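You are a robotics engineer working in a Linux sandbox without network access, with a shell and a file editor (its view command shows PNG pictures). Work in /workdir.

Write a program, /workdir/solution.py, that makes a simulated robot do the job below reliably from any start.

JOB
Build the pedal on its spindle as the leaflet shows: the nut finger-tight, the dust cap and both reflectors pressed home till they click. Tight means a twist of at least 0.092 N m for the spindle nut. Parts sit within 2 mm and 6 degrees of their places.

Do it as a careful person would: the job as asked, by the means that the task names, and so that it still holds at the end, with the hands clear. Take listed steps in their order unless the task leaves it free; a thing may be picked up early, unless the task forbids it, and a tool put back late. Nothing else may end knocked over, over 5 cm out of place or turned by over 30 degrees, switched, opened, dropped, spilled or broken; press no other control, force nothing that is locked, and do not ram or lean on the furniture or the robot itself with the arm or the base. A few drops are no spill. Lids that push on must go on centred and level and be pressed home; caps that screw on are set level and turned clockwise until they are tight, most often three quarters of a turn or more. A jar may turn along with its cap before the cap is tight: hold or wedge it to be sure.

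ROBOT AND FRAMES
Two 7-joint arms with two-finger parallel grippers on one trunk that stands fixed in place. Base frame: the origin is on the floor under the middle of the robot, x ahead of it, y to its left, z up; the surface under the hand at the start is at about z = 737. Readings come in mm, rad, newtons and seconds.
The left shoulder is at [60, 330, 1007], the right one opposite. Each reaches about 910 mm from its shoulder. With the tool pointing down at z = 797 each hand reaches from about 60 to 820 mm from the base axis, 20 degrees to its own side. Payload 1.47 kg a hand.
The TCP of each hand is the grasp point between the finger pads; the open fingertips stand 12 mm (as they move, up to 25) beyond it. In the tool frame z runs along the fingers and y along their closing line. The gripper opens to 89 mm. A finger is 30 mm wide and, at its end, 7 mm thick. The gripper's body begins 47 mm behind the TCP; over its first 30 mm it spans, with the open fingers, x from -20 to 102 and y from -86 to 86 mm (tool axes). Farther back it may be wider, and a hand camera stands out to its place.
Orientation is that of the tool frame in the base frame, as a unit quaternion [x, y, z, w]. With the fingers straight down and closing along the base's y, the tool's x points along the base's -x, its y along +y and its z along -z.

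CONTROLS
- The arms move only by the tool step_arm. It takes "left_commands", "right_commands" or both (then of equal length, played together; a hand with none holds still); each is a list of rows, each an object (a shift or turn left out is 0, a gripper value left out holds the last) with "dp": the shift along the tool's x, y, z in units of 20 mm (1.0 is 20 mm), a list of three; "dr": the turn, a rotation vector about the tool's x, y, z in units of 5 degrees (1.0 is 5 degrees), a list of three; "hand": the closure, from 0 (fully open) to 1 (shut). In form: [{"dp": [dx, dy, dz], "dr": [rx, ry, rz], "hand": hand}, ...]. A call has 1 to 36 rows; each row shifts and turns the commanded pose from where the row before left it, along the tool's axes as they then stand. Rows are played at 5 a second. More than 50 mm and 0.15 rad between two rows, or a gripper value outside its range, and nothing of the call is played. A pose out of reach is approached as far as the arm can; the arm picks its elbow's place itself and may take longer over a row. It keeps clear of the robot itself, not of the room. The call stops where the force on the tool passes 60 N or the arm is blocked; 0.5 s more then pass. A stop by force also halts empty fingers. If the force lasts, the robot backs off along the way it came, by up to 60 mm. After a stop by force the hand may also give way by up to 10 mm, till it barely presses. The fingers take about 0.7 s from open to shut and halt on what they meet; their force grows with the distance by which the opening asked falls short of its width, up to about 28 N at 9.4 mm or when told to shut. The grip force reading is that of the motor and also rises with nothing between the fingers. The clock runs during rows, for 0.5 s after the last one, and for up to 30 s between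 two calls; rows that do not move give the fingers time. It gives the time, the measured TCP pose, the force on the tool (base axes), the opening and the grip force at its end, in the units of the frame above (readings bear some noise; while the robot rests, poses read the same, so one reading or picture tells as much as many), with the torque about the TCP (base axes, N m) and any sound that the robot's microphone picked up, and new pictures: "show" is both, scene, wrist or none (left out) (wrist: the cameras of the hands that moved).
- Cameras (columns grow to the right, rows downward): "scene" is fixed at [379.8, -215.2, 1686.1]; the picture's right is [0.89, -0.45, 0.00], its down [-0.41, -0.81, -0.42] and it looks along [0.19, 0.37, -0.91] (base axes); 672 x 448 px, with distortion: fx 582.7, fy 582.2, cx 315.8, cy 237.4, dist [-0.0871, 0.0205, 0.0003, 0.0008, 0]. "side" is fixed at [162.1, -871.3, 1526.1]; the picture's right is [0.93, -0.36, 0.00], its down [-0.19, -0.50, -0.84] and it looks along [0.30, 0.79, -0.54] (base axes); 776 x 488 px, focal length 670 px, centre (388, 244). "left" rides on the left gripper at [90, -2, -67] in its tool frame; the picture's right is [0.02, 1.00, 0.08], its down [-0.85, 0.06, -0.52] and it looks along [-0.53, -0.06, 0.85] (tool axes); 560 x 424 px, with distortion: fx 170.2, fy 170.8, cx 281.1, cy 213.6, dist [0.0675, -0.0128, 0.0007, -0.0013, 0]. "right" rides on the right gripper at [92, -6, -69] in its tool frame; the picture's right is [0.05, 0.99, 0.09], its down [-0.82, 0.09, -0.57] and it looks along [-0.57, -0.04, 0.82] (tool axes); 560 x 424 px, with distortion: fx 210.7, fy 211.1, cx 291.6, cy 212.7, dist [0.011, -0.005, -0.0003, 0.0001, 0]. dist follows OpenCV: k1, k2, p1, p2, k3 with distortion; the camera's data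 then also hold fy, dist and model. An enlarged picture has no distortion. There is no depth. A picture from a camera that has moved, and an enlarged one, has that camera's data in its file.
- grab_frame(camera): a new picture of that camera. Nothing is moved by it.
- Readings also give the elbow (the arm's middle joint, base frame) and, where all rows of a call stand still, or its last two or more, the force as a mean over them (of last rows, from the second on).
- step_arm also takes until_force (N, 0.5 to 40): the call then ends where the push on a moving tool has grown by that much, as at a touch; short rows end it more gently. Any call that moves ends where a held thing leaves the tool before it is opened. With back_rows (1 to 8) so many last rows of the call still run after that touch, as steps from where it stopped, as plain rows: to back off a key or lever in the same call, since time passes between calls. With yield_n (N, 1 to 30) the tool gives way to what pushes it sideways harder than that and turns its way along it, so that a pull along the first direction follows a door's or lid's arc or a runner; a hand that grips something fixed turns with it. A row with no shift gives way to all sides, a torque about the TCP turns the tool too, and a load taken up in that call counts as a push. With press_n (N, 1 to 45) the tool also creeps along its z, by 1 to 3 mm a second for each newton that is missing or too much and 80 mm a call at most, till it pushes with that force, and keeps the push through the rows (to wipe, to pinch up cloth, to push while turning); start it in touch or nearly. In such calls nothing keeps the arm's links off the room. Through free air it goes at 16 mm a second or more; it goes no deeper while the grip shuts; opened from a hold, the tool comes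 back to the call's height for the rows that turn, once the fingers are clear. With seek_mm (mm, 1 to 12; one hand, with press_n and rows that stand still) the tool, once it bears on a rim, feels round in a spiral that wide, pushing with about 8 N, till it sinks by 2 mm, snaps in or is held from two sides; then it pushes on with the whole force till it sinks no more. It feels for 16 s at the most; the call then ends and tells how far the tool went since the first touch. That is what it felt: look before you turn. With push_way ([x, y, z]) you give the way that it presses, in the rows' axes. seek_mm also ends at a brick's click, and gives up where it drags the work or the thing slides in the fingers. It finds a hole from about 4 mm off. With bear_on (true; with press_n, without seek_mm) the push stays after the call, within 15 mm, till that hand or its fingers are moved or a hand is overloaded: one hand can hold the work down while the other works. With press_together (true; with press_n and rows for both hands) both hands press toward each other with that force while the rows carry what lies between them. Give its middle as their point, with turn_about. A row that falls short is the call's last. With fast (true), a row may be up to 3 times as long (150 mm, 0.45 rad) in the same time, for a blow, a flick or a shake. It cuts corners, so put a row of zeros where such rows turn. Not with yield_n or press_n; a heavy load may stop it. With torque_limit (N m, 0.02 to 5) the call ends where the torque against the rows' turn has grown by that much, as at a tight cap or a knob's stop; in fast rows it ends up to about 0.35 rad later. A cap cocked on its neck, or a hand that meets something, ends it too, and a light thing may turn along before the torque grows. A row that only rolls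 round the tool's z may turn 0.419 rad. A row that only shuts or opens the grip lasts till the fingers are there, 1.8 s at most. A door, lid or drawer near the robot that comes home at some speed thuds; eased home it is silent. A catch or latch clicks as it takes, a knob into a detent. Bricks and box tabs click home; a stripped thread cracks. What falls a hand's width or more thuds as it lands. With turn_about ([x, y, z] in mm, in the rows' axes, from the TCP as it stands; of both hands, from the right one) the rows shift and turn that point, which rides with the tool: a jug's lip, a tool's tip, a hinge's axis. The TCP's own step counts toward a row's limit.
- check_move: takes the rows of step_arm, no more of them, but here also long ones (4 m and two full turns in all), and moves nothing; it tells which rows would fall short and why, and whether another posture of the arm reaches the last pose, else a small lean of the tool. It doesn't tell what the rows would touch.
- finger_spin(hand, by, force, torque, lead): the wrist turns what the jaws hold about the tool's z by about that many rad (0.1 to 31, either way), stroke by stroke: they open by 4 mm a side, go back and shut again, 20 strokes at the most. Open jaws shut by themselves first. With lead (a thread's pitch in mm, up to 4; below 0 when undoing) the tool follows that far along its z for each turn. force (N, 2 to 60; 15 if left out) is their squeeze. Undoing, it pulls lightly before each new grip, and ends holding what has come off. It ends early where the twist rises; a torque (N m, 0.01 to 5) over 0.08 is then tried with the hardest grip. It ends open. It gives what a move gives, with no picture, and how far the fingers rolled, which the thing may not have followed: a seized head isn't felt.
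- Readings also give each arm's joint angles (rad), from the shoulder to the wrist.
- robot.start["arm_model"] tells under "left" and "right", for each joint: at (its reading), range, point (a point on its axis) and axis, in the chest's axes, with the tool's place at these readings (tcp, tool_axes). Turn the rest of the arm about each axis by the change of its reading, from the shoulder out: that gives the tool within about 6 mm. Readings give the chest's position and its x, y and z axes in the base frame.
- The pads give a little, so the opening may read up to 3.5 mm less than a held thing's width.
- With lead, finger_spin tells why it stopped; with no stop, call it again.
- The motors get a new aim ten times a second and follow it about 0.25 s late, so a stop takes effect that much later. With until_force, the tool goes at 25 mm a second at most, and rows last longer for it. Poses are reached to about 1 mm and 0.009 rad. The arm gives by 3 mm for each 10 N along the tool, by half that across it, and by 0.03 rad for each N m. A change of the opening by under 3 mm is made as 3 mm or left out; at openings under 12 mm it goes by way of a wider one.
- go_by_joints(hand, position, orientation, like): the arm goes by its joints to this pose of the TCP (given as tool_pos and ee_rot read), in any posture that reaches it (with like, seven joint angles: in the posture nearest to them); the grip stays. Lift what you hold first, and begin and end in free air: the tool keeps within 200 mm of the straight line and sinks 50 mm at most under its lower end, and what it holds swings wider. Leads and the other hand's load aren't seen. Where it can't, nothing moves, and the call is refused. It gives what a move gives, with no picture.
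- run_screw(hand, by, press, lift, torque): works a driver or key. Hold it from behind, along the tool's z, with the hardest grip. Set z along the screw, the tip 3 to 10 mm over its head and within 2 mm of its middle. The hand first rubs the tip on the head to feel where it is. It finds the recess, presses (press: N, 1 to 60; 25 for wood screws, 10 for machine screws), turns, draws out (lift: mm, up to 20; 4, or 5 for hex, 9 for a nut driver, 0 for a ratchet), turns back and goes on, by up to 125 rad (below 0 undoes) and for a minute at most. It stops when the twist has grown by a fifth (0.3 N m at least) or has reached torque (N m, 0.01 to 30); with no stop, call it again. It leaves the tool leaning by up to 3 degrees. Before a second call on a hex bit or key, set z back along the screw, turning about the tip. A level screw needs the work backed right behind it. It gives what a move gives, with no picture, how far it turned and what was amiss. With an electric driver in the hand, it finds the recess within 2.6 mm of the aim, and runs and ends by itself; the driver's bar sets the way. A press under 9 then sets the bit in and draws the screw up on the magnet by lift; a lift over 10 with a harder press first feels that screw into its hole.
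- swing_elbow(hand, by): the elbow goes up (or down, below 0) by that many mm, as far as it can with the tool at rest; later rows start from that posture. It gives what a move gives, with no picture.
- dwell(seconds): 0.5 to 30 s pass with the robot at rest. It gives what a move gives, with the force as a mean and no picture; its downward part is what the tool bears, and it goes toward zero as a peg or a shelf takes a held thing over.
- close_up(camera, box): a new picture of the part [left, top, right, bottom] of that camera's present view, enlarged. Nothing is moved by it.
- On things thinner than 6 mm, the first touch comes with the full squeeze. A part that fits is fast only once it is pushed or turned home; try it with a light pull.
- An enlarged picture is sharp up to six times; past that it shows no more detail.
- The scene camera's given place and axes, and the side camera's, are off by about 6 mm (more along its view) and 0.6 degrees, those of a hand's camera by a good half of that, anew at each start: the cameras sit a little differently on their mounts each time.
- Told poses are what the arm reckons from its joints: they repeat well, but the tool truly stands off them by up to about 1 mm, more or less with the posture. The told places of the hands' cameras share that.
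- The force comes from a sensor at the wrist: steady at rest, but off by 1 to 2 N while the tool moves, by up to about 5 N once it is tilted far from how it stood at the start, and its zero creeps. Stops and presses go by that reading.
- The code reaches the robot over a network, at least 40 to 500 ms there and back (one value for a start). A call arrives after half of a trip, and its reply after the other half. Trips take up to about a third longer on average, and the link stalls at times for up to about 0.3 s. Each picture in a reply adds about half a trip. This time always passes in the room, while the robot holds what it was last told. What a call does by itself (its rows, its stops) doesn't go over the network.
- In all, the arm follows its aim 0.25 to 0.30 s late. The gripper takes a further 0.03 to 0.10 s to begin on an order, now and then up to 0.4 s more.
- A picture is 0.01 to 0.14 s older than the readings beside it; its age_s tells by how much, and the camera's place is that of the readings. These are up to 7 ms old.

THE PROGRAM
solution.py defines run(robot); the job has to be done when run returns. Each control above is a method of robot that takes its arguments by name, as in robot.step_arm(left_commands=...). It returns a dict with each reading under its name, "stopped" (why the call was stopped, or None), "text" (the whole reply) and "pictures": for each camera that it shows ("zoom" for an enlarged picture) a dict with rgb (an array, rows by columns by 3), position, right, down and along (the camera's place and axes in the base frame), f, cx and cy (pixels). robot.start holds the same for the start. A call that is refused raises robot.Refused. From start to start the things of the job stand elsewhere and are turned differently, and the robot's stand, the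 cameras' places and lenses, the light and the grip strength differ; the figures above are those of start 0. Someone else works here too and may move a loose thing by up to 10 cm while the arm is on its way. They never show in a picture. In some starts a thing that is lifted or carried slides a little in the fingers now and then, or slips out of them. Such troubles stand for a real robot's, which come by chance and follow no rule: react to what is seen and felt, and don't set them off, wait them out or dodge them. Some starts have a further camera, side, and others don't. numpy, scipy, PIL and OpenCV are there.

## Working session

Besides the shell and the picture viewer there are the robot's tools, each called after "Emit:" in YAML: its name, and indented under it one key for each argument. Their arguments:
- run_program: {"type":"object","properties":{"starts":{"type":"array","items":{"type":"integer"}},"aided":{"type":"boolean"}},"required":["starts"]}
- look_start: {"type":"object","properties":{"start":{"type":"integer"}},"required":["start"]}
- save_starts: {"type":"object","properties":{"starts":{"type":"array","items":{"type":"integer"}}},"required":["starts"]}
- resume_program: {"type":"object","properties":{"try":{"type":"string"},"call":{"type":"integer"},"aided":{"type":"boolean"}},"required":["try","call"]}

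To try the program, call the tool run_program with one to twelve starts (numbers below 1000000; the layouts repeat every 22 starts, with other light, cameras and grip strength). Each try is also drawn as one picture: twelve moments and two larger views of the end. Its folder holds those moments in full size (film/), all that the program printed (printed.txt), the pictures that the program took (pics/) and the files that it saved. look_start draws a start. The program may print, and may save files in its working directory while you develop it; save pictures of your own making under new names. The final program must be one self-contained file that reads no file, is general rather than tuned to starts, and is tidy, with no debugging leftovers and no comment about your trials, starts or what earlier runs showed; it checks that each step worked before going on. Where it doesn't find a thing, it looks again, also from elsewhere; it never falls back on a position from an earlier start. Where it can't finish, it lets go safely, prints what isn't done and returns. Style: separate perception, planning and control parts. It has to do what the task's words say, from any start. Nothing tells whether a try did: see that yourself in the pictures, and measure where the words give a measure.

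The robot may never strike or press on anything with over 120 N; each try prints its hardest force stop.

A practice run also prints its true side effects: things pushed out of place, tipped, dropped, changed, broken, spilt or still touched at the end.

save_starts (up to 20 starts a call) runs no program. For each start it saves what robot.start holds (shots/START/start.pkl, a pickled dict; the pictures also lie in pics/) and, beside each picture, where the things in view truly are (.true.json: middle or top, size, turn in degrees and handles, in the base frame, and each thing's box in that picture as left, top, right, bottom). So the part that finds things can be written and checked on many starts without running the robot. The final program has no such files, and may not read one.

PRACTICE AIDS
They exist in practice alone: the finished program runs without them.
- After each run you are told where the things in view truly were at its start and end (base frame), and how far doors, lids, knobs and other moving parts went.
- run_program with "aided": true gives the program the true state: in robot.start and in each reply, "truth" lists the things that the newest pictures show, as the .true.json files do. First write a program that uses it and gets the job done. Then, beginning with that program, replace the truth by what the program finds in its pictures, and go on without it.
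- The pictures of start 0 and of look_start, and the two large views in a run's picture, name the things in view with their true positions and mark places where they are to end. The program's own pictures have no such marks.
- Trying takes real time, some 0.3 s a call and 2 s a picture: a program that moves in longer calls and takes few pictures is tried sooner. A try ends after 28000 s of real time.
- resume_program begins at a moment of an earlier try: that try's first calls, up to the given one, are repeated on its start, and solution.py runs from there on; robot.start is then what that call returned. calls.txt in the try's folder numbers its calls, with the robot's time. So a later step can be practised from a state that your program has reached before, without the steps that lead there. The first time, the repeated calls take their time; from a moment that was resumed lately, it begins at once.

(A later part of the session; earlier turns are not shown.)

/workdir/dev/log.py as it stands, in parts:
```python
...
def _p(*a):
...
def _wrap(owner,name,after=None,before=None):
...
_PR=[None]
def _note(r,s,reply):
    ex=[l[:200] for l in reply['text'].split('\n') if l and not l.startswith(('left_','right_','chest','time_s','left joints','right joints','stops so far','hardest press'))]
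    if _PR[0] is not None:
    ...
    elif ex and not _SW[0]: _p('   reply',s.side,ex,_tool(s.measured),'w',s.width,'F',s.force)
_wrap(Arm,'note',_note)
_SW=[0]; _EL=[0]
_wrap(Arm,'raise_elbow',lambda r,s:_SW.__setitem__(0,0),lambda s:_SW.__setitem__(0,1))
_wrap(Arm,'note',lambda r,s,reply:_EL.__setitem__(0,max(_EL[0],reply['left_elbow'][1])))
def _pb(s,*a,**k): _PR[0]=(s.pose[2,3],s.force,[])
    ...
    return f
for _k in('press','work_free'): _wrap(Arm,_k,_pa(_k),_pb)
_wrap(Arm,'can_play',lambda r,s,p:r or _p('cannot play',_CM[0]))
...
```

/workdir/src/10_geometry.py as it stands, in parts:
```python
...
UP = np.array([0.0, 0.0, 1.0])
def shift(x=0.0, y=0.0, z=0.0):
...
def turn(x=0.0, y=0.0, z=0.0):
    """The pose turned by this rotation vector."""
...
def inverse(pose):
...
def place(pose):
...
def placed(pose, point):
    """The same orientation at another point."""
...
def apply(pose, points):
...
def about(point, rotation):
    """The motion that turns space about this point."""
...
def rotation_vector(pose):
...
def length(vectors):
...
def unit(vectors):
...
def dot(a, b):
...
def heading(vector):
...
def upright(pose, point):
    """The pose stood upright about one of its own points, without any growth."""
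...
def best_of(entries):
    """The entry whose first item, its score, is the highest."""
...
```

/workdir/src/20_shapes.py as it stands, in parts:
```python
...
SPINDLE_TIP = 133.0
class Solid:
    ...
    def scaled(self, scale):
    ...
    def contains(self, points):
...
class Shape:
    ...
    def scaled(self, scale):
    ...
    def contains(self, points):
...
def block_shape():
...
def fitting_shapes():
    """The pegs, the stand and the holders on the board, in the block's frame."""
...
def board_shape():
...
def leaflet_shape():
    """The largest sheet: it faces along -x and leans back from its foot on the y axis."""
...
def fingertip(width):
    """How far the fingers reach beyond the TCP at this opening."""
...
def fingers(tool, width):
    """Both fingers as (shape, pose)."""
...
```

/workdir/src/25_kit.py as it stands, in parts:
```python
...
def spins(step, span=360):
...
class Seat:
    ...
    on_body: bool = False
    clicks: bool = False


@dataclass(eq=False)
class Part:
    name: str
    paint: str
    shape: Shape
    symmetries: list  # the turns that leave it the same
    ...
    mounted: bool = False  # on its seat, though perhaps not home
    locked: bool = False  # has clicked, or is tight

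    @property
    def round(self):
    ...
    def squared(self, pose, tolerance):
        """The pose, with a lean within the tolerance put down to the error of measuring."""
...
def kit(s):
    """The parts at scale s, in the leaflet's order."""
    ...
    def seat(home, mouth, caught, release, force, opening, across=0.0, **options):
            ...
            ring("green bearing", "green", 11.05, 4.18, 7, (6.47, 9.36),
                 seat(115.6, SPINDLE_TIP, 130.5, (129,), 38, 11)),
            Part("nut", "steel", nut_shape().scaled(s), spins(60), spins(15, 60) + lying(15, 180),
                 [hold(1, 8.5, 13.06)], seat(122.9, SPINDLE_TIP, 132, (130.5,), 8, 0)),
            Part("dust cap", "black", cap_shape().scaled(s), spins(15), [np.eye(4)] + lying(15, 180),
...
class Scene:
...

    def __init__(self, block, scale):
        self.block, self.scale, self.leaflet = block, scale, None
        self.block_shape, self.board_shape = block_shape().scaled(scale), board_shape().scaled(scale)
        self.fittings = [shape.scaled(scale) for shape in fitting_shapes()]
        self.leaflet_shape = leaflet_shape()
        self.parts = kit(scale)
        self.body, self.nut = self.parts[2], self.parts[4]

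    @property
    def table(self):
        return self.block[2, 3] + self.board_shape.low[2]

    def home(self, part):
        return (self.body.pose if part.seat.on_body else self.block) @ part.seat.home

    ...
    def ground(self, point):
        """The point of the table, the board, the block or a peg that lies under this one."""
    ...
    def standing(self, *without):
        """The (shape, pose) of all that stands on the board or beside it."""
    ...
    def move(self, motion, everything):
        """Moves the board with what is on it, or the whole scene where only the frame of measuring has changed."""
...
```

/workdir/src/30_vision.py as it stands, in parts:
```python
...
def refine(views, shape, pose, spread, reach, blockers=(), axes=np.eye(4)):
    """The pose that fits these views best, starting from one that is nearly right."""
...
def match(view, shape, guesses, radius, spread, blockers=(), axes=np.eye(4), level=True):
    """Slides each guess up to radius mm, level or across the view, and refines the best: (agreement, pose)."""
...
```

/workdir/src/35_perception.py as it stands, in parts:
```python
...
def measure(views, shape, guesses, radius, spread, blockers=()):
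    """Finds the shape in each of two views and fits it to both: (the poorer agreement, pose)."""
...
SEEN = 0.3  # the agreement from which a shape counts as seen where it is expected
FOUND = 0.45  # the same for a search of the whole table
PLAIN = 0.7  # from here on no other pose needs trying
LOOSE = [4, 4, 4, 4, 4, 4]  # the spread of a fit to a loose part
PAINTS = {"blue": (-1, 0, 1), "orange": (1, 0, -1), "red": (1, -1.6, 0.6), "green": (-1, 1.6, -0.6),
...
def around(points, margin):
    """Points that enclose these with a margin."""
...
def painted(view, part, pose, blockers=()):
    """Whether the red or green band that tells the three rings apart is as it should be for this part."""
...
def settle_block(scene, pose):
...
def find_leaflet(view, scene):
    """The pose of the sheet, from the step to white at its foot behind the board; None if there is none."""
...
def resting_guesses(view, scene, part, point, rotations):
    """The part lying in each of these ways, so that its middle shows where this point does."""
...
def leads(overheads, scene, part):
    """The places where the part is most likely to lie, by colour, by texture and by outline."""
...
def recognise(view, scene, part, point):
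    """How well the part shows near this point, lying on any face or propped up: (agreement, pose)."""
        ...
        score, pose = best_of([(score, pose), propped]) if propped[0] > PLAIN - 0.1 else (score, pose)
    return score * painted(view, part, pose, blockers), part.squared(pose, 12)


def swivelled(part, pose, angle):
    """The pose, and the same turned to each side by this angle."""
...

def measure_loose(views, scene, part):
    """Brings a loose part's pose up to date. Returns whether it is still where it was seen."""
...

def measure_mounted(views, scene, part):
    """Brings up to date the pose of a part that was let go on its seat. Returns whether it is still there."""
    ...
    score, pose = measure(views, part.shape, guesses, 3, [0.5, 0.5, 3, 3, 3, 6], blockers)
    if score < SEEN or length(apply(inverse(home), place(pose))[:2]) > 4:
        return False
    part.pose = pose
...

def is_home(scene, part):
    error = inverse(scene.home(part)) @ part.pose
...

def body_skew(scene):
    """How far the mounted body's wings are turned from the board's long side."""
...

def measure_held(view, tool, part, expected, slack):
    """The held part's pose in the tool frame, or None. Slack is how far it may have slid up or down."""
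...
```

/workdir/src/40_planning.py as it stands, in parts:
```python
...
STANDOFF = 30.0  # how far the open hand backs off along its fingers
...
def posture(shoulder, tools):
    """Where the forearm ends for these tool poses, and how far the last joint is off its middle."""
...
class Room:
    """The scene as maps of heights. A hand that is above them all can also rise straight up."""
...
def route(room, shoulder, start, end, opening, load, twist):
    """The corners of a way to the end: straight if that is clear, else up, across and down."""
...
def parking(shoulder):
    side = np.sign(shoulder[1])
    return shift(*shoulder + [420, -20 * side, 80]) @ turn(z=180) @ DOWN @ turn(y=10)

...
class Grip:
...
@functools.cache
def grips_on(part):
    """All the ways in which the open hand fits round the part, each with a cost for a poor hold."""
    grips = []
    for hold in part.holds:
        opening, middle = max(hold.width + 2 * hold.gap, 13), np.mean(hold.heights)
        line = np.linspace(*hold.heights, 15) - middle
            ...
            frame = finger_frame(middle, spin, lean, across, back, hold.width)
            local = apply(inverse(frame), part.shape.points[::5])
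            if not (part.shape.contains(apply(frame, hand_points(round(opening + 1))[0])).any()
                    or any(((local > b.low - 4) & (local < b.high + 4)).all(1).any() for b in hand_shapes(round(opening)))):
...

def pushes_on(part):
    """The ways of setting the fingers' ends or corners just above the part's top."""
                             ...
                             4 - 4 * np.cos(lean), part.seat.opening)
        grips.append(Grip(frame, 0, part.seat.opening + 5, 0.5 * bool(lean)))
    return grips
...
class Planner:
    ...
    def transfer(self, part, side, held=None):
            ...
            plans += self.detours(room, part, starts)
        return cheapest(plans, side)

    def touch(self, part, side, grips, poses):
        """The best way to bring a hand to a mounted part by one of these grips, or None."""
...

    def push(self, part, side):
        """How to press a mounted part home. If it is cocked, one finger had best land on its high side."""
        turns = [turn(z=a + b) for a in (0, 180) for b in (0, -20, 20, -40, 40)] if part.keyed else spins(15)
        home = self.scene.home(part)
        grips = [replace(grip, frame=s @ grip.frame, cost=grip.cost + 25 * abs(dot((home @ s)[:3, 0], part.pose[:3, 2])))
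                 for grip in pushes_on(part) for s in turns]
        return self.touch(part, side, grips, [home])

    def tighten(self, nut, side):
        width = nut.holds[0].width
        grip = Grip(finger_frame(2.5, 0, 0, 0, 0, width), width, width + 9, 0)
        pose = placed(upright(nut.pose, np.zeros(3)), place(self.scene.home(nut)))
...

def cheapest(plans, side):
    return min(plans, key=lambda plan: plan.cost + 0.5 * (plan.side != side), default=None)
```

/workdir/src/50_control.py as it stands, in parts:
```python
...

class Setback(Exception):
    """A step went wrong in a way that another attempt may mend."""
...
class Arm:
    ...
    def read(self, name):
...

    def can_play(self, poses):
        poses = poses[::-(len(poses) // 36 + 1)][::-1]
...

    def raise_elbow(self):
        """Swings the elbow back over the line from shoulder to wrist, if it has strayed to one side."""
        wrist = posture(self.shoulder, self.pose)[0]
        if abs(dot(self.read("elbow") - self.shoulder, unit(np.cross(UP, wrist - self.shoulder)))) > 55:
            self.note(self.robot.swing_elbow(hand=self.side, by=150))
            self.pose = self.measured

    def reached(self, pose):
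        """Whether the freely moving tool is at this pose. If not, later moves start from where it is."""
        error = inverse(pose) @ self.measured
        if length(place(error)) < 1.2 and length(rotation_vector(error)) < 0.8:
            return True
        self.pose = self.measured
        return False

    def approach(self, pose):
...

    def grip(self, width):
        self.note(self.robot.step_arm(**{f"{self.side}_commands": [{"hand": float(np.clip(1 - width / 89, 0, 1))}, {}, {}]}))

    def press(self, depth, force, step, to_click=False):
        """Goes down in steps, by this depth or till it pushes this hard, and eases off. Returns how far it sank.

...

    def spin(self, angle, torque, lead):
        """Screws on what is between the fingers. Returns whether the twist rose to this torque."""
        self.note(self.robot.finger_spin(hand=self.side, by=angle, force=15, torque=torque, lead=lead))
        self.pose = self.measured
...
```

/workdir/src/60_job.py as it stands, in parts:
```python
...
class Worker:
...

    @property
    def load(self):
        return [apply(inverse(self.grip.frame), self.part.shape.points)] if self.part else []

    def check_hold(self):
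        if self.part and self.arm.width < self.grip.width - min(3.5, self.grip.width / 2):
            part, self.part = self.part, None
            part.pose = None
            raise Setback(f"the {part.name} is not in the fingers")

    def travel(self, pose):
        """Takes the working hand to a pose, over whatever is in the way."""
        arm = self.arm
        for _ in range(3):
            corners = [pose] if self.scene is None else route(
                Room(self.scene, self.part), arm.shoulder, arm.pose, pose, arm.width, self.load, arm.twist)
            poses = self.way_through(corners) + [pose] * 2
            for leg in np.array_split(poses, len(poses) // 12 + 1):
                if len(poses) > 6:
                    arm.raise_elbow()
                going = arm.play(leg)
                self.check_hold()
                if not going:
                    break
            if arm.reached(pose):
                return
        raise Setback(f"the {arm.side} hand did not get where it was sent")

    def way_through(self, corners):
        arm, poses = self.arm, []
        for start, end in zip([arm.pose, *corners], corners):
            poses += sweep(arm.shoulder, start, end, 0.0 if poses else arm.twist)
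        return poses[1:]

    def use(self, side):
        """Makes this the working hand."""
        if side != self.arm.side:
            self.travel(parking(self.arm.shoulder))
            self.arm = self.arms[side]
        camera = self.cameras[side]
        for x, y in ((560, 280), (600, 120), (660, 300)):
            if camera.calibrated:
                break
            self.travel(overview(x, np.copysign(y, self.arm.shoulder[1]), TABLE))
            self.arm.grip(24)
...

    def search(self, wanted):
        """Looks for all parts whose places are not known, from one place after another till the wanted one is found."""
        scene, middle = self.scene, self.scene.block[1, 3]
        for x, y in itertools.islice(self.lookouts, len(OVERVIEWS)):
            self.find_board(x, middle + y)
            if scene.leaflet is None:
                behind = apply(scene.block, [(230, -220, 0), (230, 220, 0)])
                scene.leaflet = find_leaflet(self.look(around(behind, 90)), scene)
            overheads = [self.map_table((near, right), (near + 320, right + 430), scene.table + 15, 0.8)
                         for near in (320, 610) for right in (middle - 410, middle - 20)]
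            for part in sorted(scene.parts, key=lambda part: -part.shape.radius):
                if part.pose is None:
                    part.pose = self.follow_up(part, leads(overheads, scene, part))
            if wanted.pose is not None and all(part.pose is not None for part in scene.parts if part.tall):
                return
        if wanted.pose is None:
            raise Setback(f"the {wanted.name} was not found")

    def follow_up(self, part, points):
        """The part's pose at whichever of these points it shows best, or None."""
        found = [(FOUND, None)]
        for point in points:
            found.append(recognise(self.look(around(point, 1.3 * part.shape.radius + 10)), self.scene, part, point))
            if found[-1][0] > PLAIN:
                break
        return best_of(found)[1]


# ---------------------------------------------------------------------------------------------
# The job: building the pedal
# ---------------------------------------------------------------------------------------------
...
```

```bash
cd /workdir && grep -h "recognise nut" runs/025_start63/log.txt | cut -c1-250 | head -3; ls runs/025_start63 | tail -5; cat dev/view.py
```

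```text
[33/11/32] recognise nut [570.4   47.11 754.7 ] -> 0.95 [571.18  47.12 757.26] yaw 38.8 tilt 0.0 v17:0.94 v17:0.95 [([571.0, 47.0, 753.0], 160.0, 0)]
[2240/76/2062] recognise nut [809.2   -2.38 757.11] -> 0.0 [814.99   0.17 742.11] yaw 0.0 tilt 0.0 v160:0.00 v160:0.00 [([813.0, -1.0, 742.0], -10.0, 0)]
[2240/76/2062] recognise nut [ 736.4  -132.38  757.11] -> 0.38 [ 729.29 -132.65  760.44] yaw 163.9 tilt 90.0 v161:0.36 v161:0.38 [([813.0, -1.0, 742.0], -10.0, 0)]
v159.pkl
v160.pkl
v161.pkl
v162.pkl
v163.pkl
import sys,glob,pickle,time,os
os.environ['OMP_NUM_THREADS']='1'
exec(''.join(open(f).read() for f in sorted(glob.glob('/workdir/src/*.py'))))
from PIL import Image
np.set_printoptions(precision=2,suppress=True,linewidth=200)
def rundir(r):
    """'22/50' -> runs/022_start50"""
    a,b=r.split('/'); return glob.glob(f'/workdir/runs/{int(a):03d}_*start{b}')[0]
def getview(r,n):
    d=pickle.load(open(f'{rundir(r)}/v{n:03d}.pkl','rb'))
    rgb=cv2.imdecode(d['jpg'],1); tool=d['tool']
    bl=fingers(tool,d['width'])+[(s,tool) for s in hand_shapes(round(d['width']))[:5]]
    v=View(dict(rgb=rgb,f=d['f'],cx=d['c'][0]+.5,cy=d['c'][1]+.5),d['pose'],bl); v.n=n; v.d=d; v.tool=tool
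    return v
def getscene(v):
    s=v.d['scene']; sc=Scene(s['block'],s['scale']); sc.leaflet=s['leaflet']
    for p,(pose,m) in zip(sc.parts,s['parts']): p.pose=pose; p.mounted=m
    return sc
def overlay(v,items,size=None,text=''):
    im=v.rgb.astype(np.uint8).copy()
    for sh,pose in items:
        for p in Trace(v,sh,pose).drawn()[1]: cv2.circle(im,tuple(np.round(p*16).astype(int)),14,(0,255,0),-1,cv2.LINE_AA,4)
    if size: im=cv2.resize(im,(size,size*3//4),interpolation=cv2.INTER_AREA)
    cv2.putText(im,f'v{v.n} {text}',(4,14),0,.45,(255,255,0),1,cv2.LINE_AA)
    return im
def sheet(ims,cols,out='/tmp/a.png'):
    ims=list(ims)
    while len(ims)%cols: ims.append(ims[0]*0)
    Image.fromarray(np.vstack([np.hstack(ims[i:i+cols]) for i in range(0,len(ims),cols)])).save(out)
def P(p): return 'None' if p is None else f"{place(p)} yaw {heading(p[:3,0]):.1f} tilt {tilt(p):.1f}"
if __name__=='__main__':
    # view.py cols width run/start:n,n,n ...   (negative n: no overlay)
    cols,size=int(sys.argv[1]),int(sys.argv[2]); ims=[]
    for a in sys.argv[3:]:
        r,ns=a.split(':'); F=pickle.load(open(rundir(r)+'/fits.pkl','rb'))
        for n in map(int,ns.split(',')):
            v=getview(r,abs(n)); items=[]; t=''
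            if n>0 and v.d['scene']:
                sc=getscene(v); S={p.name:p.shape for p in sc.parts}; S['block']=sc.block_shape
                for k,(pose,s) in F.get(n,{}).items(): items.append((S[k],pose)); t+=f' {k[:6]} {s:.2f}'
            ims.append(overlay(v,items,size,t))
    sheet(ims,cols)
```

```bash
cd /workdir && python3 dev/view.py 3 400 25/63:-157,-158,160
```

```text
(no output)
```

View /tmp/a.png

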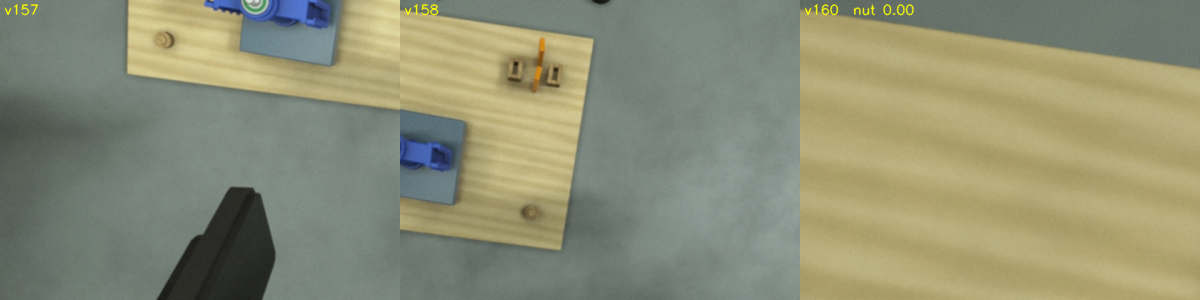

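```bash
cd /workdir && python3 - <<'E'
import glob,re,collections
D=collections.defaultdict(list)
for f in sorted(glob.glob('runs/02[2-5]_*/log.txt')):
    for l in open(f):
        m=re.search(r'recognise ([a-z ]+) \[',l)
        if m:
            s=[float(x) for x in re.findall(r'v\d+:(-?[0-9.]+)',l)]
            D[m.group(1)].append(('-' if 'None' in l else '')+'%.2f'%max(s))
for k,v in D.items(): print(k,' '.join(v))
E
```

```text
seal 0.87 0.91 0.89 0.50 0.87 0.77 0.86 0.88 0.86 0.85 0.59 0.89 0.93 0.91 0.89
red bearing 0.83 0.80 0.87 0.52 0.87 0.93 0.87 0.85 0.99 -0.21 -0.40 -0.43 -0.52 -0.35 -0.51 0.96 0.98 0.97 0.96 0.98 0.96
body 0.59 0.52 0.53 -0.16 -0.15 -0.14 0.50 0.82 0.76 0.61 0.80 0.53 -0.32 0.76 0.79 0.77 0.78 0.81 0.77
green bearing 0.97 0.84 -0.31 -0.50 -0.52 0.92 -0.48 -0.38 -0.45 0.88 0.90 0.82 0.99 0.77 0.88 0.84 0.93 0.95 0.94 0.96 0.94
nut 0.80 0.67 0.87 0.69 0.75 0.67 0.64 0.73 0.77 0.73 0.66 0.72 0.66 0.37 0.48 0.33 0.74 0.95 0.00 0.38 0.47 0.53
dust cap 0.91 0.93 0.90 -0.40 -0.36 -0.34 0.91 0.92 0.88 0.88 0.90 0.76 0.91 0.89 0.93 0.89 0.93 0.91
first reflector 0.78 0.86 0.75 0.85 0.82 0.81 0.86 0.88 0.69 0.70 0.91 0.86 0.91 0.86 0.87
second reflector 0.74 0.88 0.72 0.83 0.84 0.73 0.77 0.83 0.77 -0.36 0.66 0.91 0.79 0.89 0.79 0.82
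```

```bash
cd /workdir && cp -r src /tmp/src_before_028 && python3 - <<'E'
import sys; sys.path.insert(0,'tools')
from ed import *
# ---- kit: resizing
between(K,'    def __init__(self, block, scale):','    @property\n    def table','''    def __init__(self, block, scale):
        self.block, self.leaflet, self.leaflet_shape = block, None, leaflet_shape()
        self.parts, self.gauged = kit(scale), []
        self.body, self.nut = self.parts[2], self.parts[4]
        self.resize(scale)

    def resize(self, scale):
        self.scale = scale
        self.block_shape, self.board_shape = block_shape().scaled(scale), board_shape().scaled(scale)
        self.fittings = [shape.scaled(scale) for shape in fitting_shapes()]
        for part, sized in zip(self.parts, kit(scale)):
            part.shape, part.symmetries, part.holds, part.seat = sized.shape, sized.symmetries, sized.holds, sized.seat

''')
sub(K,'''    clicks: bool = False

''','''    clicks: bool = False

    @property
    def shallow(self):
        """Whether the part catches by less than the cameras can tell."""
        return self.mouth - self.caught < 1.5

''')
sub(K,'seat(115.6, SPINDLE_TIP, 130.5, (129,), 38, 11)','seat(115.6, SPINDLE_TIP, 132.2, (129,), 38, 11)')
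sub(K,'seat(122.9, SPINDLE_TIP, 132, (130.5,), 8, 0)','seat(122.9, SPINDLE_TIP, 132.2, (130.5,), 8, 0)')
# ---- perception
sub(PE,'''FOUND = 0.45  # the same for a search of the whole table
''','''FOUND = 0.45  # the same for a search of the whole table
SURE = 0.6  # from here on no other lookout needs trying
''')
sub(PE,'''    return score * painted(view, part, pose, blockers), part.squared(pose, 12)
''','''    rested, = resting_guesses(view, scene, part, apply(pose, shape.middle), [placed(part.squared(pose, 12), 0)])
    return score * painted(view, part, pose, blockers), rested
''')
between(PE,'def measure_loose(','def measure_mounted(','''def gauge(views, scene, pose):
    """Brings the kit's size up to date from two views of the body, its largest part. Returns the body's pose."""
    body, blockers = scene.body, scene.standing(scene.body)
    growth = length(refine(views, body.shape, pose, LOOSE + [0.02], 1.2, blockers)[:3, 0])
    scene.gauged.append(scene.scale * growth)
    if abs(np.median(scene.gauged) - scene.scale) > 0.002:
        scene.resize(float(np.median(scene.gauged)))
    return refine(views, body.shape, pose, LOOSE, 1.2, blockers)


def measure_loose(views, scene, part):
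    """Brings a loose part's pose up to date. Returns whether it is still where it was seen."""
    blockers, middle = scene.standing(part), part.middle
    score, pose = best_of(measure(views, part.shape, swivelled(part, part.pose @ flip, 10), 14, LOOSE, blockers)
                          for flip in part.flips)
    if score < SEEN or not any(painted(view, part, pose, blockers) for view in views):
        return False
    pose = part.squared(gauge(views, scene, pose) if part is scene.body and score > FOUND else pose, 8)
    offset = apply(pose, part.shape.middle) - middle
    if length(offset) < 8:
        scene.move(shift(*offset[:2]), everything=True)
    rise = apply(pose, part.shape.points)[:, 2].min() - scene.ground(middle + offset)[2]
    if abs(rise) < 5:
        scene.move(shift(z=rise), everything=True)
    part.pose = pose
    return True


def measure_fixture(views, scene):
    """Brings the poses of the block and of the body on it up to date. Returns whether they were seen."""
    shape, body = scene.block_shape, scene.body
    score, pose = measure(views, shape, [scene.block], 14, [4, 4, 4, 0.3, 0.3, 2], scene.standing(shape))
    if score < SEEN:
        return False
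    settle_block(scene, upright(pose, UP * SPINDLE_TIP * scene.scale))
    if not body.mounted:
        return True
    for angles in ((0,), range(0, 180, 8)):
        guesses = [body.pose @ turn(z=angle) for angle in angles]
        score, pose = measure(views, body.shape, guesses, 8, [2, 2, 4, 1, 1, 5], scene.standing(body))
        if score > SURE:
            pose = gauge(views, scene, pose)
            break
    if score < SEEN:
        return False
    pose = max((pose @ s for s in body.symmetries), key=lambda pose: dot(pose[:3, 0], body.pose[:3, 0]))
    motion = upright(pose, UP * 0.9 * body.shape.high[2]) @ inverse(body.pose)
    for part in scene.parts:
        if part.mounted and (part is body or part.seat.on_body):
            part.pose = motion @ part.pose
    if body.locked:  # it hides much of the block, and tells the spindle's height better
        scene.block = shift(z=body.pose[2, 3] - scene.home(body)[2, 3]) @ scene.block
    return True


''')
sub(PE,'''    if score < SEEN or length(apply(inverse(home), place(pose))[:2]) > 4:
        return False''','''    offset = apply(inverse(home), place(pose))
    if score < SEEN or length(offset[:2]) > 4 or offset[2] < -3:
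        return False''')
between(PE,'def is_home(','def body_skew(','''def height_above_home(scene, part):
    return part.middle[2] - apply(scene.home(part), part.shape.middle)[2]


''')
between(PE,'def measure_held(',None,'''def measure_held(view, tool, part, expected):
    """The held part's pose in the tool frame, or None. It may have slid, swung or rolled between the pads."""
    pivot, sideways = UP * (fingertip(10) - 6), turn(z=heading(tool[:3, 1]) - 90)
    spread = [0.7, 0.5, 2, 0.5, 2, 0.5 if part.keyed else 4]
    swung = [about(pivot, turn(y=angle)) @ expected for angle in range(-48, 49, 8)]
    rolled = [expected @ turn(z=angle) for angle in range(-24, 25, 8)]
    for guesses, radius in (([expected], 2), (swung + rolled, 12)):
        score, pose = match(view, part.shape, tool @ np.array(guesses), radius, spread, axes=sideways, level=False)
        if score > SURE:
            break
    return inverse(tool) @ pose if score > SEEN else None
''')
# ---- planning
sub(PL,'shoulder + [420, -20 * side, 80]','shoulder + [450, -20 * side, 80]')
sub(PL,'''def grips_on(part):
    """All the ways in which the open hand fits round the part, each with a cost for a poor hold."""
    grips = []
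    for hold in part.holds:''','''def grips_round(shape, *holds):
    """All the ways in which the open hand fits round the shape, each with a cost for a poor hold."""
    grips = []
    for hold in holds:''')
sub(PL,'part.shape.points[::5]','shape.points[::5]')
sub(PL,'(part.shape.contains(apply(frame, hand','(shape.contains(apply(frame, hand')
sub(PL,'''def pushes_on(part):''','''def grips_on(part):
    return grips_round(part.shape, *part.holds)


def pushes_on(part):''')
sub(PL,'''        return cheapest(plans, side)

    def touch''','''        return cheapest(plans, side, 0.5)

    def touch''')
sub(PL,'''        return cheapest(plans, side)

    def push''','''        return cheapest(plans, side, 2.5)

    def push''')
between(PL,'def cheapest(',None,'''def cheapest(plans, side, change):
    """The best plan, or None. Change is the cost of using the other hand."""
    return min(plans, key=lambda plan: plan.cost + change * (plan.side != side), default=None)
''')
# ---- control
sub(C,'''class Setback(''','''EASY_JOINTS = [0, -0.3, 0, 1.5, 0, 1.5, 0]  # rad: elbow up, wrist bent down


class Setback(''')
between(C,'''    @property
    def twist''','''    def can_play''','''    @property
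    def joints(self):
        return np.degrees(self.read("joint angles"))

    @property
    def twist(self):
        return self.sense * self.joints[6]

    @property
    def wound(self):
        """Whether the forearm has rolled over, so that the wrist can no longer bend far down."""
        return abs(self.joints[4]) > 115

    def call(self, control, **arguments):
        try:
            self.reply = control(**arguments)
        except self.robot.Refused as refusal:
            raise Setback(f"a move was refused ({refusal})") from refusal
        self.clicked |= bool(re.search(r"heard:.*(click|snap)", self.reply["text"]))

    def play(self, poses, **options):
        """Goes through the poses, one in each row. Returns whether nothing stopped it."""
        for first in range(0, len(poses), 36):
            batch = poses[first:first + 36]
            self.call(self.robot.step_arm, **{f"{self.side}_commands": rows_through(self.pose, batch)}, **options)
            if self.reply["stopped"] or re.search("out of reach|leant on", self.reply["text"]):
                self.pose = self.measured
                return False
            self.pose = batch[-1]
        return True

''')
between(C,'    def raise_elbow','    def reached','''    def raise_elbow(self):
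        """Swings the elbow back over the line from shoulder to wrist. With a straight wrist that would wind the arm."""
        wrist = posture(self.shoulder, self.pose)[0]
        stray = dot(self.read("elbow") - self.shoulder, unit(np.cross(UP, wrist - self.shoulder)))
        if abs(stray) > 55 and self.joints[5] > 35:
            self.call(self.robot.swing_elbow, hand=self.side, by=150)
            self.pose = self.measured

    def unwind(self, pose):
        """Goes to this pose by the joints, into an easy posture."""
        self.call(self.robot.go_by_joints, hand=self.side, position=place(pose).tolist(),
                  orientation=Rotation.from_matrix(pose[:3, :3]).as_quat().tolist(), like=EASY_JOINTS)
        self.pose = self.measured

''')
between(C,'    def grip(','    def press(','''    def grip(self, width):
        closure = float(np.clip(1 - width / 89, 0, 1))
        self.call(self.robot.step_arm, **{f"{self.side}_commands": [{"hand": closure}, {}, {}]})

''')
sub(C,'self.note(self.robot.finger_spin(hand=self.side, by=angle, force=15, torque=torque, lead=lead))','self.call(self.robot.finger_spin, hand=self.side, by=angle, force=15, torque=torque, lead=lead)')
# ---- job
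between(J,'    def travel(','    def way_through','''    def travel(self, pose):
        """Takes the working hand to a pose, over whatever is in the way."""
        arm = self.arm
        for _ in range(3):
            corners = [pose] if self.scene is None else route(
                Room(self.scene, self.part), arm.shoulder, arm.pose, pose, arm.width, self.load, arm.twist)
            poses = self.way_through(corners) + [pose] * 3
            for leg in np.array_split(poses, len(poses) // 9 + 1):
                if len(poses) > 7:
                    arm.raise_elbow()
                start = arm.pose
                going = arm.play(leg)
                self.check_hold()
                if not going:
                    arm.move(start, 25)
                    self.ease()
                    break
            if arm.reached(pose):
                return
        raise Setback(f"the {arm.side} hand did not get where it was sent")

    def ease(self):
        """Brings the working arm back into an easy posture if it has left it."""
        arm = self.arm
        if arm.wound:
            arm.move(shift(z=max(TABLE + 300 - arm.pose[2, 3], 0)) @ arm.pose, 25)
            arm.unwind(placed(parking(arm.shoulder), arm.shoulder * [1, 0.4, 1] + [440, 0, 75]))
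        arm.raise_elbow()

    def park(self):
        self.ease()
        self.travel(parking(self.arm.shoulder))

''')
sub(J,'''            self.travel(parking(self.arm.shoulder))
            self.arm = self.arms[side]
''','''            self.park()
            self.arm = self.arms[side]
        self.ease()
''')
between(J,'    def search(','\n\n# -----','''    def search(self, wanted):
        """Looks for all parts whose places are not known, from one place after another till the wanted one is found."""
        scene, middle = self.scene, self.scene.block[1, 3]
        lost = {part: (FOUND, None) for part in scene.parts if part.pose is None}
        for x, y in itertools.islice(self.lookouts, len(OVERVIEWS)):
            self.find_board(x, middle + y)
            if scene.leaflet is None:
                behind = apply(scene.block, [(230, -220, 0), (230, 220, 0)])
                scene.leaflet = find_leaflet(self.look(around(behind, 90)), scene)
            overheads = [self.map_table((near, right), (near + 320, right + 430), scene.table + 15, 0.8)
                         for near in (320, 610) for right in (middle - 410, middle - 20)]
            for part in sorted(lost, key=lambda part: -part.shape.radius):
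                lost[part] = best_of([lost[part], *self.follow_up(part, leads(overheads, scene, part))])
                if lost[part][0] > SURE:
                    _, part.pose = lost.pop(part)
            if not any(part is wanted or part.tall for part in lost):
                return
        for part, (_, pose) in lost.items():
            part.pose = pose
        if wanted.pose is None:
            raise Setback(f"the {wanted.name} was not found")

    def follow_up(self, part, points):
        """Yields how well, and in what pose, the part shows at each of these points, till that is plain."""
        for point in points:
            score, pose = recognise(self.look(around(point, 1.3 * part.shape.radius + 10)), self.scene, part, point)
            yield score, pose
            if score > PLAIN:
                return
''')
E
sed -n '/^class Builder/,$p' src/60_job.py | head -5
```

```text
class Builder(Worker):
    def adopt(self, plan):
        if plan is None:
            raise Setback("no hand can get at it")
        self.use(plan.side)
```

```bash
cd /workdir && python3 - <<'E'
import sys; sys.path.insert(0,'tools')
from ed import *
sub(K,'''    locked: bool = False  # has clicked, or is tight
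''','''    locked: bool = False  # has clicked, or is tight
    seated: bool = False  # has been seen at home
''')
sub(PE,'if body.locked:','if body.seated:')
sub(PL,'''        grips.append(Grip(frame, 0, part.seat.opening + 5, 0.5 * bool(lean)))''',
'''        skid = 1.3 * frame[0, 2]  # leaning fingers slide forward under load
        grips.append(Grip(shift(x=-skid) @ frame, 0, part.seat.opening + 5, 0.5 * bool(lean)))''')
between(PL,'    def push(self','    def tighten','''    def push(self, part, side):
        """How to press a mounted part home. If it is cocked, the fingers had best land on its high side."""
        turns = [turn(z=a + b) for a in (0, 180) for b in (0, -20, 20, -40, 40)] if part.keyed else spins(15)
        home, grips = self.scene.home(part), []
        for grip, spin in itertools.product(pushes_on(part), turns):
            slope = dot((home @ spin)[:3, 0], part.pose[:3, 2]) * -np.sign(part.pose[2, 2])
            grips.append(replace(grip, frame=spin @ shift(x=np.clip(17 * slope, -3, 3)) @ grip.frame,
                                 cost=grip.cost + 4 * abs(slope)))
        return self.touch(part, side, grips, [home])

''')
between(J,'class Builder',None,'''class Builder(Worker):
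    def adopt(self, plan):
        if plan is None:
            raise Setback("no hand can get at it")
        self.use(plan.side)
        return plan

    def settle_on_grip(self, part):
        """The grip by which to take a loose part, after measuring the part from where the hand will come."""
        sighted = None
        for _ in range(8):
            plan = self.planner.transfer(part, self.arm.side)
            if plan is None:
                break
            self.use(plan.side)
            arm, tool = self.arm, part.pose @ plan.grip.frame
            if sighted and sighted[0] is arm and length(rotation_vector(inverse(sighted[1]) @ tool)) < 35:
                return plan.grip
            corners = [shift(z=110) @ tool, tool, shift(z=110) @ tool, shift(z=20) @ plan.end, plan.end]
            if not arm.can_play(self.way_through(corners)):
                self.planner.avoid(arm.side, plan.end if arm.can_play(self.way_through(corners[:3])) else tool)
                continue
            arm.grip(plan.grip.opening)
            if not measure_loose(self.look_twice(tool, around(part.middle, part.shape.radius + 16)), self.scene, part):
                self.planner.avoid(arm.side, tool)
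                break
            sighted = arm, tool
        part.pose = None
        raise Setback("it could not be taken from where it was last seen")

    def pick(self, part):
        """Grips a loose part and lifts it off its place."""
        grip = self.settle_on_grip(part)
        arm, tool = self.arm, part.pose @ grip.frame
        arm.grip(grip.opening)
        self.travel(tool @ shift(z=-STANDOFF))
        self.planner.avoid(arm.side, tool)
        arm.approach(tool)
        zero = arm.force
        arm.grip(0)
        if abs(arm.width - grip.width + 0.5) > 2.5 or not arm.work_free(place(part.pose), zero):
            arm.move(tool)
            self.let_go(grip)
            raise Setback("it did not come away in the fingers")
        self.part, self.grip = part, grip
        self.check_hold()

    def let_go(self, grip):
        self.arm.grip(grip.opening)
        if self.part:
            self.part.pose, self.part = self.arm.pose @ inverse(grip.frame), None
        self.arm.move(self.arm.pose @ shift(z=-STANDOFF))

    def look_at_held(self):
        """Measures how the part sits in the fingers."""
        part, held = self.part, inverse(self.grip.frame)
        view = self.look(around(apply(self.arm.pose @ held, part.shape.points), 14))
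        held = measure_held(view, self.arm.pose, part, held)
        if held is not None:
            self.grip = replace(self.grip, frame=inverse(held))

    def put_down(self, rest):
        """Sets the held part down in about this pose."""
        part = self.part
        self.travel(shift(z=25) @ rest @ self.grip.frame)
        self.look_at_held()
        self.arm.approach(shift(z=8) @ rest @ self.grip.frame)
        self.arm.press(17, 2, 1.8)
        self.let_go(self.grip)
        part.pose = part.squared(part.pose, 12)

    def insert(self, part, plan):
        """Sets the held part onto its seat, by sight and then by feel, and lets go."""
        scene, arm, seat = self.scene, self.arm, part.seat

        def above(height):
            return aim(scene, part, inverse(self.grip.frame), plan.end, seat.mouth + height)

        def touch_down(offset):
            arm.move(shift(*offset) @ above(2.5))
            return seat.mouth + 2.5 - arm.press(min(9, seat.mouth + 3.5 - plan.height), 3, 1.8)

        self.look_at_fixture(above(0))
        self.look_at_held()
        for miss in (0, 0, 0.7, -0.7, 1.4, -1.4):
            self.travel(above(7))
            self.look_at_held()
            rim = seat.mouth
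            if seat.shallow:  # a touch off centre tells just how high the rim is
                rim = touch_down(3 * arm.pose[:3, 1])
                arm.move(shift(z=4) @ arm.pose)
            height = touch_down(miss * np.cross(UP, arm.pose[:3, 1])) + seat.mouth - rim
            if plan.height < height < max(seat.mouth - 1.5, seat.caught):
                height -= arm.press(height - plan.height + 1, 8, 4)
            self.check_hold()
            if height < seat.caught and (part is not scene.nut or self.start_thread()):
                self.let_go(self.grip)
                part.mounted, part.locked = True, seat.clicks and arm.clicked
                return
            arm.move(above(7))
        self.planner.avoid(arm.side, plan.end)
        raise Setback("it did not go on")

    def start_thread(self):
        """Turns the held nut on the spindle's tip till a light pull no longer lifts it. Returns whether it holds."""
        arm, axis = self.arm, place(self.scene.block)
        for _ in range(3):
            if arm.is_held_down():
                return True
            arm.press(3, 3, 1.8)
            arm.play([shift(z=-2) @ about(axis, turn(z=-angle)) @ arm.pose for angle in range(5, 21, 5)])
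            arm.move(arm.measured)
        return arm.is_held_down()

    def push(self, part, plan):
        """Presses a mounted part down with the ends of the fingers."""
        arm, seat = self.arm, part.seat
        proud = apply(part.pose, part.shape.points)[:, 2].max() - apply(self.scene.home(part), part.shape.high)[2]
        tool = shift(z=proud) @ plan.end
        clear = shift(z=max(seat.mouth - proud, 10)) @ tool
        arm.grip(seat.opening)
        self.travel(clear)
        self.planner.avoid(arm.side, plan.end)
        arm.approach(tool)
        arm.press(proud + 9, seat.force, 3.5, seat.clicks)
        if seat.force > 40 and not arm.clicked:
            arm.press_hardest()
        part.locked |= arm.clicked
        arm.move(shift(z=clear[2, 3] - arm.pose[2, 3]) @ arm.pose)

    def tighten(self, nut, plan):
        """Runs the nut down its thread till the twist is reached."""
        arm = self.arm
        tool = shift(z=max(height_above_home(self.scene, nut), 0)) @ plan.end
        arm.grip(plan.grip.opening)
        self.travel(shift(z=15) @ tool)
        arm.approach(tool)
        for _ in range(5):
            nut.locked = arm.spin(31, NUT_TORQUE, NUT_LEAD)
            if nut.locked or arm.pose[2, 3] < plan.end[2, 3] - 0.5:
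                break
        arm.move(shift(z=20) @ arm.pose)

    def drive_home(self, part):
        """Pushes or screws a mounted part down till it is seen at home, and has clicked or is tight."""
        scene, is_nut = self.scene, part is self.scene.nut
        choose, act = (self.planner.tighten, self.tighten) if is_nut else (self.planner.push, self.push)
        self.planner.failures.clear()
        seen_by, unseen = None, 0
        for _ in range(10):
            plan = self.adopt(choose(part, self.arm.side))
            if seen_by is self.arm:  # the two arms' frames differ, so each goes by its own camera
                act(part, plan)
            self.arm.grip(70)
            views = self.look_at_fixture(plan.end)
            if part is scene.body or measure_mounted(views, scene, part):
                seen_by, unseen = self.arm, 0
                if abs(height_above_home(scene, part)) < 1.3 and (part.locked or not (is_nut or part.seat.clicks)):
                    part.seated = True
                    return
                continue
            seen_by, unseen = None, unseen + 1
            self.planner.avoid(self.arm.side, plan.end)
            if unseen == 3:
                part.pose, part.mounted = None, False
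                raise Setback("it did not stay on")
        raise Setback("it did not go home")

    def square_body(self):
        """Turns the body on the spindle till its wings lie along the board, as in the leaflet."""
        scene, body = self.scene, self.scene.body
        for _ in range(4):
            if abs(body_skew(scene)) < 2.5:
                return
            plan = self.adopt(self.planner.swivel(body, self.arm.side, -body_skew(scene)))
            frame = inverse(body.pose) @ plan.end
            self.arm.grip(plan.grip.opening)
            self.look_at_fixture(plan.end)
            self.travel(body.pose @ frame @ shift(z=-40))
            self.arm.approach(body.pose @ frame)
            self.arm.grip(plan.grip.width - 4)
            self.arm.move(about(place(body.pose), turn(z=-body_skew(scene))) @ self.arm.pose, 5)
            self.let_go(plan.grip)
            self.look_at_fixture(plan.end)
        raise Setback("the body did not stay square to the board")

    def fit(self, part):
        """One step of the leaflet, taken up again wherever it went wrong."""
        self.planner.failures.clear()
        for _ in range(10):
            try:
                if part.pose is None:
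                    self.search(part)
                if not part.mounted:
                    if not self.part:
                        self.pick(part)
                    plan = self.adopt(self.planner.transfer(part, self.arm.side, replace(self.grip, cost=0)))
                    if plan.height is None:
                        self.put_down(plan.end @ inverse(self.grip.frame))
                        continue
                    self.insert(part, plan)
                if not part.seated:
                    self.drive_home(part)
                if self.scene.body.mounted:
                    self.square_body()
                return
            except Setback as setback:
                print(f"{part.name}: {setback}")
        raise Setback(f"the {part.name} could not be fitted")

    def withdraw(self):
        """Puts back what is still held, and takes the hand clear."""
        for _ in range(3):
            try:
                if self.part:
                    self.put_down(self.part.pose)
                return self.park()
            except Setback as setback:
                print(f"withdrawing: {setback}")

    def build(self):
        undone = [part.name for part in kit(1.0)]
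        try:
            self.survey()
            for part in self.scene.parts:
                self.fit(part)
                print(f"{undone.pop(0)}: fitted")
        except Setback as setback:
            print(f"Stopped, as {setback}. Not done: {', '.join(undone)}.")
        self.withdraw()


def run(robot):
    Builder(robot).build()
''')
sub(L,"def _note(r,s,reply):\n","def _note(r,s,control,**k):\n    reply=s.reply\n")
sub(L,"_wrap(Arm,'note',_note)","_wrap(Arm,'call',_note)")
sub(L,"_wrap(Arm,'note',lambda r,s,reply:_EL.__setitem__(0,max(_EL[0],reply['left_elbow'][1])))","_wrap(Arm,'call',lambda r,s,c,**k:_EL.__setitem__(0,max(_EL[0],s.reply['left_elbow'][1])))\n_wrap(Arm,'unwind',lambda r,s,p:_p('UNWIND',s.side,s.joints.round(0)))\n_wrap(_G,'gauge',lambda r,v,sc,p:_SC.append(f'g{sc.gauged[-1]:.3f}/{sc.scale:.3f}'))")
sub(L,"for _k in('press','work_free')","for _k in('press','work_free','is_held_down')")
sub(C,'''    def spin(''','''    def is_held_down(self):
        """Whether what the fingers hold resists a light pull."""
        start, zero = self.pose, self.force
        self.move(shift(z=4) @ start)
        held = zero[2] - self.force[2] > 2 and self.measured[2, 3] < start[2, 3] + 2.5
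        self.move(start)
        return held

    def spin(''')
E
tools/build.sh dev/log.py; nproc
```

```text
2098 solution.py
2
```

Emit:
run_program:
  starts: [63,45,52,1]
  aided: true

```text
start 63: the program ran to its end; ended at 44 s after 29 calls; force stops 0; side effects: none; picture: runs/028_start63/film.png
truly, at the start (base frame, mm): pedal seal middle [574.0, -113.0, 758.0], turned -88.0 degrees; red sealed bearing middle [599.0, 155.0, 759.0], turned 73.0 degrees; pedal body middle [639.0, -127.0, 787.0], turned 160.0 degrees; green sealed bearing middle [665.0, 149.0, 760.0], turned -96.0 degrees; spindle nut middle [571.0, 47.0, 753.0], turned 160.0 degrees; dust cap middle [825.0, -181.0, 748.0], turned -125.0 degrees; pedal reflector middle [715.0, -111.0, 773.0], turned 77.0 degrees; pedal reflector middle [741.0, -114.0, 773.0], turned 93.0 degrees; spindle block middle [638.0, 17.0, 811.0], turned -96.0 degrees
truly, at the end (base frame, mm): pedal seal middle [574.0, -113.0, 758.0], turned -88.0 degrees; red sealed bearing middle [599.0, 155.0, 759.0], turned 73.0 degrees; pedal body middle [639.0, -127.0, 787.0], turned 160.0 degrees; green sealed bearing middle [665.0, 149.0, 760.0], turned -96.0 degrees; spindle nut middle [571.0, 47.0, 753.0], turned 160.0 degrees; dust cap middle [825.0, -181.0, 748.0], turned -125.0 degrees; pedal reflector middle [715.0, -111.0, 773.0], turned 77.0 degrees; pedal reflector middle [741.0, -114.0, 773.0], turned 93.0 degrees
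Stopped, as the left hand did not get where it was sent. Not done: seal, red bearing, body, green bearing, nut, dust cap, first reflector, second reflector.
real 24 cpu 1 views 2 elbow 400.0

start 45: the program ran to its end; ended at 44 s after 29 calls; force stops 0; side effects: none; picture: runs/028_start45/film.png
truly, at the start (base frame, mm): pedal seal middle [574.0, -111.0, 765.0], turned 91.0 degrees; red sealed bearing middle [621.0, 176.0, 766.0], turned 74.0 degrees; pedal body middle [524.0, 180.0, 784.0], turned 14.0 degrees; green sealed bearing middle [689.0, 165.0, 767.0], turned -83.0 degrees; spindle nut middle [784.0, -33.0, 760.0], turned -89.0 degrees; dust cap middle [508.0, -80.0, 754.0], turned -70.0 degrees; pedal reflector middle [736.0, -107.0, 781.0], turned 90.0 degrees; pedal reflector middle [741.0, -152.0, 781.0], turned 83.0 degrees; spindle block middle [651.0, 25.0, 822.0], turned -99.0 degrees; pedal board middle [681.0, 20.0, 756.0], turned -99.0 degrees
truly, at the end (base frame, mm): pedal seal middle [574.0, -111.0, 765.0], turned 91.0 degrees; red sealed bearing middle [621.0, 176.0, 766.0], turned 74.0 degrees; pedal body middle [524.0, 180.0, 784.0], turned 14.0 degrees; green sealed bearing middle [689.0, 165.0, 767.0], turned -83.0 degrees; spindle nut middle [784.0, -33.0, 760.0], turned -89.0 degrees; dust cap middle [508.0, -80.0, 754.0], turned -70.0 degrees; pedal reflector middle [736.0, -107.0, 781.0], turned 90.0 degrees; pedal reflector middle [741.0, -152.0, 781.0], turned 83.0 degrees; spindle block middle [651.0, 25.0, 822.0], turned -99.0 degrees
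Stopped, as the left hand did not get where it was sent. Not done: seal, red bearing, body, green bearing, nut, dust cap, first reflector, second reflector.
real 24 cpu 1 views 2 elbow 375.1

start 52: the program ran to its end; ended at 43 s after 29 calls; force stops 0; side effects: none; picture: runs/028_start52/film.png
truly, at the start (base frame, mm): pedal seal middle [576.0, -236.0, 756.0], turned -101.0 degrees; red sealed bearing middle [555.0, 50.0, 757.0], turned -77.0 degrees; pedal body middle [746.0, -18.0, 787.0], turned 32.0 degrees; green sealed bearing middle [624.0, 55.0, 758.0], turned -79.0 degrees; spindle nut middle [487.0, -139.0, 739.0], turned 74.0 degrees; dust cap middle [524.0, -29.0, 757.0], turned -19.0 degrees; pedal reflector middle [751.0, -160.0, 772.0], turned 110.0 degrees; pedal reflector middle [722.0, -211.0, 772.0], turned 110.0 degrees; spindle block middle [620.0, -90.0, 812.0], turned -86.0 degrees; pedal board middle [649.0, -87.0, 747.0], turned -86.0 degrees
truly, at the end (base frame, mm): pedal seal middle [576.0, -236.0, 756.0], turned -101.0 degrees; red sealed bearing middle [555.0, 50.0, 757.0], turned -77.0 degrees; pedal body middle [746.0, -18.0, 787.0], turned 32.0 degrees; green sealed bearing middle [624.0, 55.0, 758.0], turned -79.0 degrees; spindle nut middle [487.0, -139.0, 739.0], turned 74.0 degrees; dust cap middle [524.0, -29.0, 757.0], turned -19.0 degrees; pedal reflector middle [751.0, -160.0, 772.0], turned 110.0 degrees; pedal reflector middle [722.0, -211.0, 772.0], turned 110.0 degrees; spindle block middle [620.0, -90.0, 812.0], turned -86.0 degrees; pedal board middle [649.0, -87.0, 747.0], turned -86.0 degrees
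Stopped, as the left hand did not get where it was sent. Not done: seal, red bearing, body, green bearing, nut, dust cap, first reflector, second reflector.
real 23 cpu 1 views 2 elbow 331.0

start 1: the program ran to its end; ended at 49 s after 28 calls; force stops 0; side effects: none; picture: runs/028_start1/film.png
truly, at the start (base frame, mm): pedal seal middle [574.0, -111.0, 765.0], turned 91.0 degrees; red sealed bearing middle [621.0, 176.0, 766.0], turned 74.0 degrees; pedal body middle [524.0, 180.0, 784.0], turned 14.0 degrees; green sealed bearing middle [689.0, 165.0, 767.0], turned -83.0 degrees; spindle nut middle [784.0, -33.0, 760.0], turned -89.0 degrees; dust cap middle [508.0, -80.0, 754.0], turned -70.0 degrees; pedal reflector middle [736.0, -107.0, 781.0], turned 90.0 degrees; pedal reflector middle [741.0, -152.0, 781.0], turned 83.0 degrees; spindle block middle [651.0, 25.0, 822.0], turned -99.0 degrees; pedal board middle [681.0, 20.0, 756.0], turned -99.0 degrees
truly, at the end (base frame, mm): pedal seal middle [574.0, -111.0, 765.0], turned 91.0 degrees; red sealed bearing middle [621.0, 176.0, 766.0], turned 74.0 degrees; pedal body middle [524.0, 180.0, 784.0], turned 14.0 degrees; green sealed bearing middle [689.0, 165.0, 767.0], turned -83.0 degrees; spindle nut middle [784.0, -33.0, 760.0], turned -89.0 degrees; dust cap middle [508.0, -80.0, 754.0], turned -70.0 degrees; pedal reflector middle [736.0, -107.0, 781.0], turned 90.0 degrees; pedal reflector middle [741.0, -152.0, 781.0], turned 83.0 degrees; spindle block middle [651.0, 25.0, 822.0], turned -99.0 degrees
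Stopped, as the left hand did not get where it was sent. Not done: seal, red bearing, body, green bearing, nut, dust cap, first reflector, second reflector.
real 26 cpu 1 views 2 elbow 360.9
```

```bash
cd /workdir && cut -c1-300 runs/028_start63/log.txt; cut -c1-150 runs/028_start63/calls.txt | tail -16
```

```text
[14/1/24] calib 0.49 [-6.75  2.29  3.06] [-0.18  0.31  0.15]
[18/1/28] sight_block [647.  17. 749.] v2:0.83
[20/1/33] not reached [ 3.85  4.1  -2.14] [-0.47  0.41  0.01]
[20/1/35] not reached [ 2.65  2.1  -0.24] [-0.09 -0.04 -0.14]
[21/1/36] not reached [ 1.35  1.3  -0.34] [-0.01 -0.04 -0.47]
[21/1/36] SETBACK the left hand did not get where it was sent
[24/1/42] not reached [-6.1 -8.8  9.4] [ 0.67 -0.24  0.29]
14 22.4 s close_up
15 24.4 s step_arm
16 24.5 s close_up
17 24.8 s close_up
18 26.8 s step_arm
19 28.5 s step_arm
20 28.7 s close_up
21 28.9 s close_up
22 31.3 s step_arm
23 33.2 s step_arm
24 34.7 s step_arm
25 36.2 s step_arm
26 38.4 s step_arm
27 40.5 s step_arm
28 42.4 s step_arm
29 43.9 s step_arm
```

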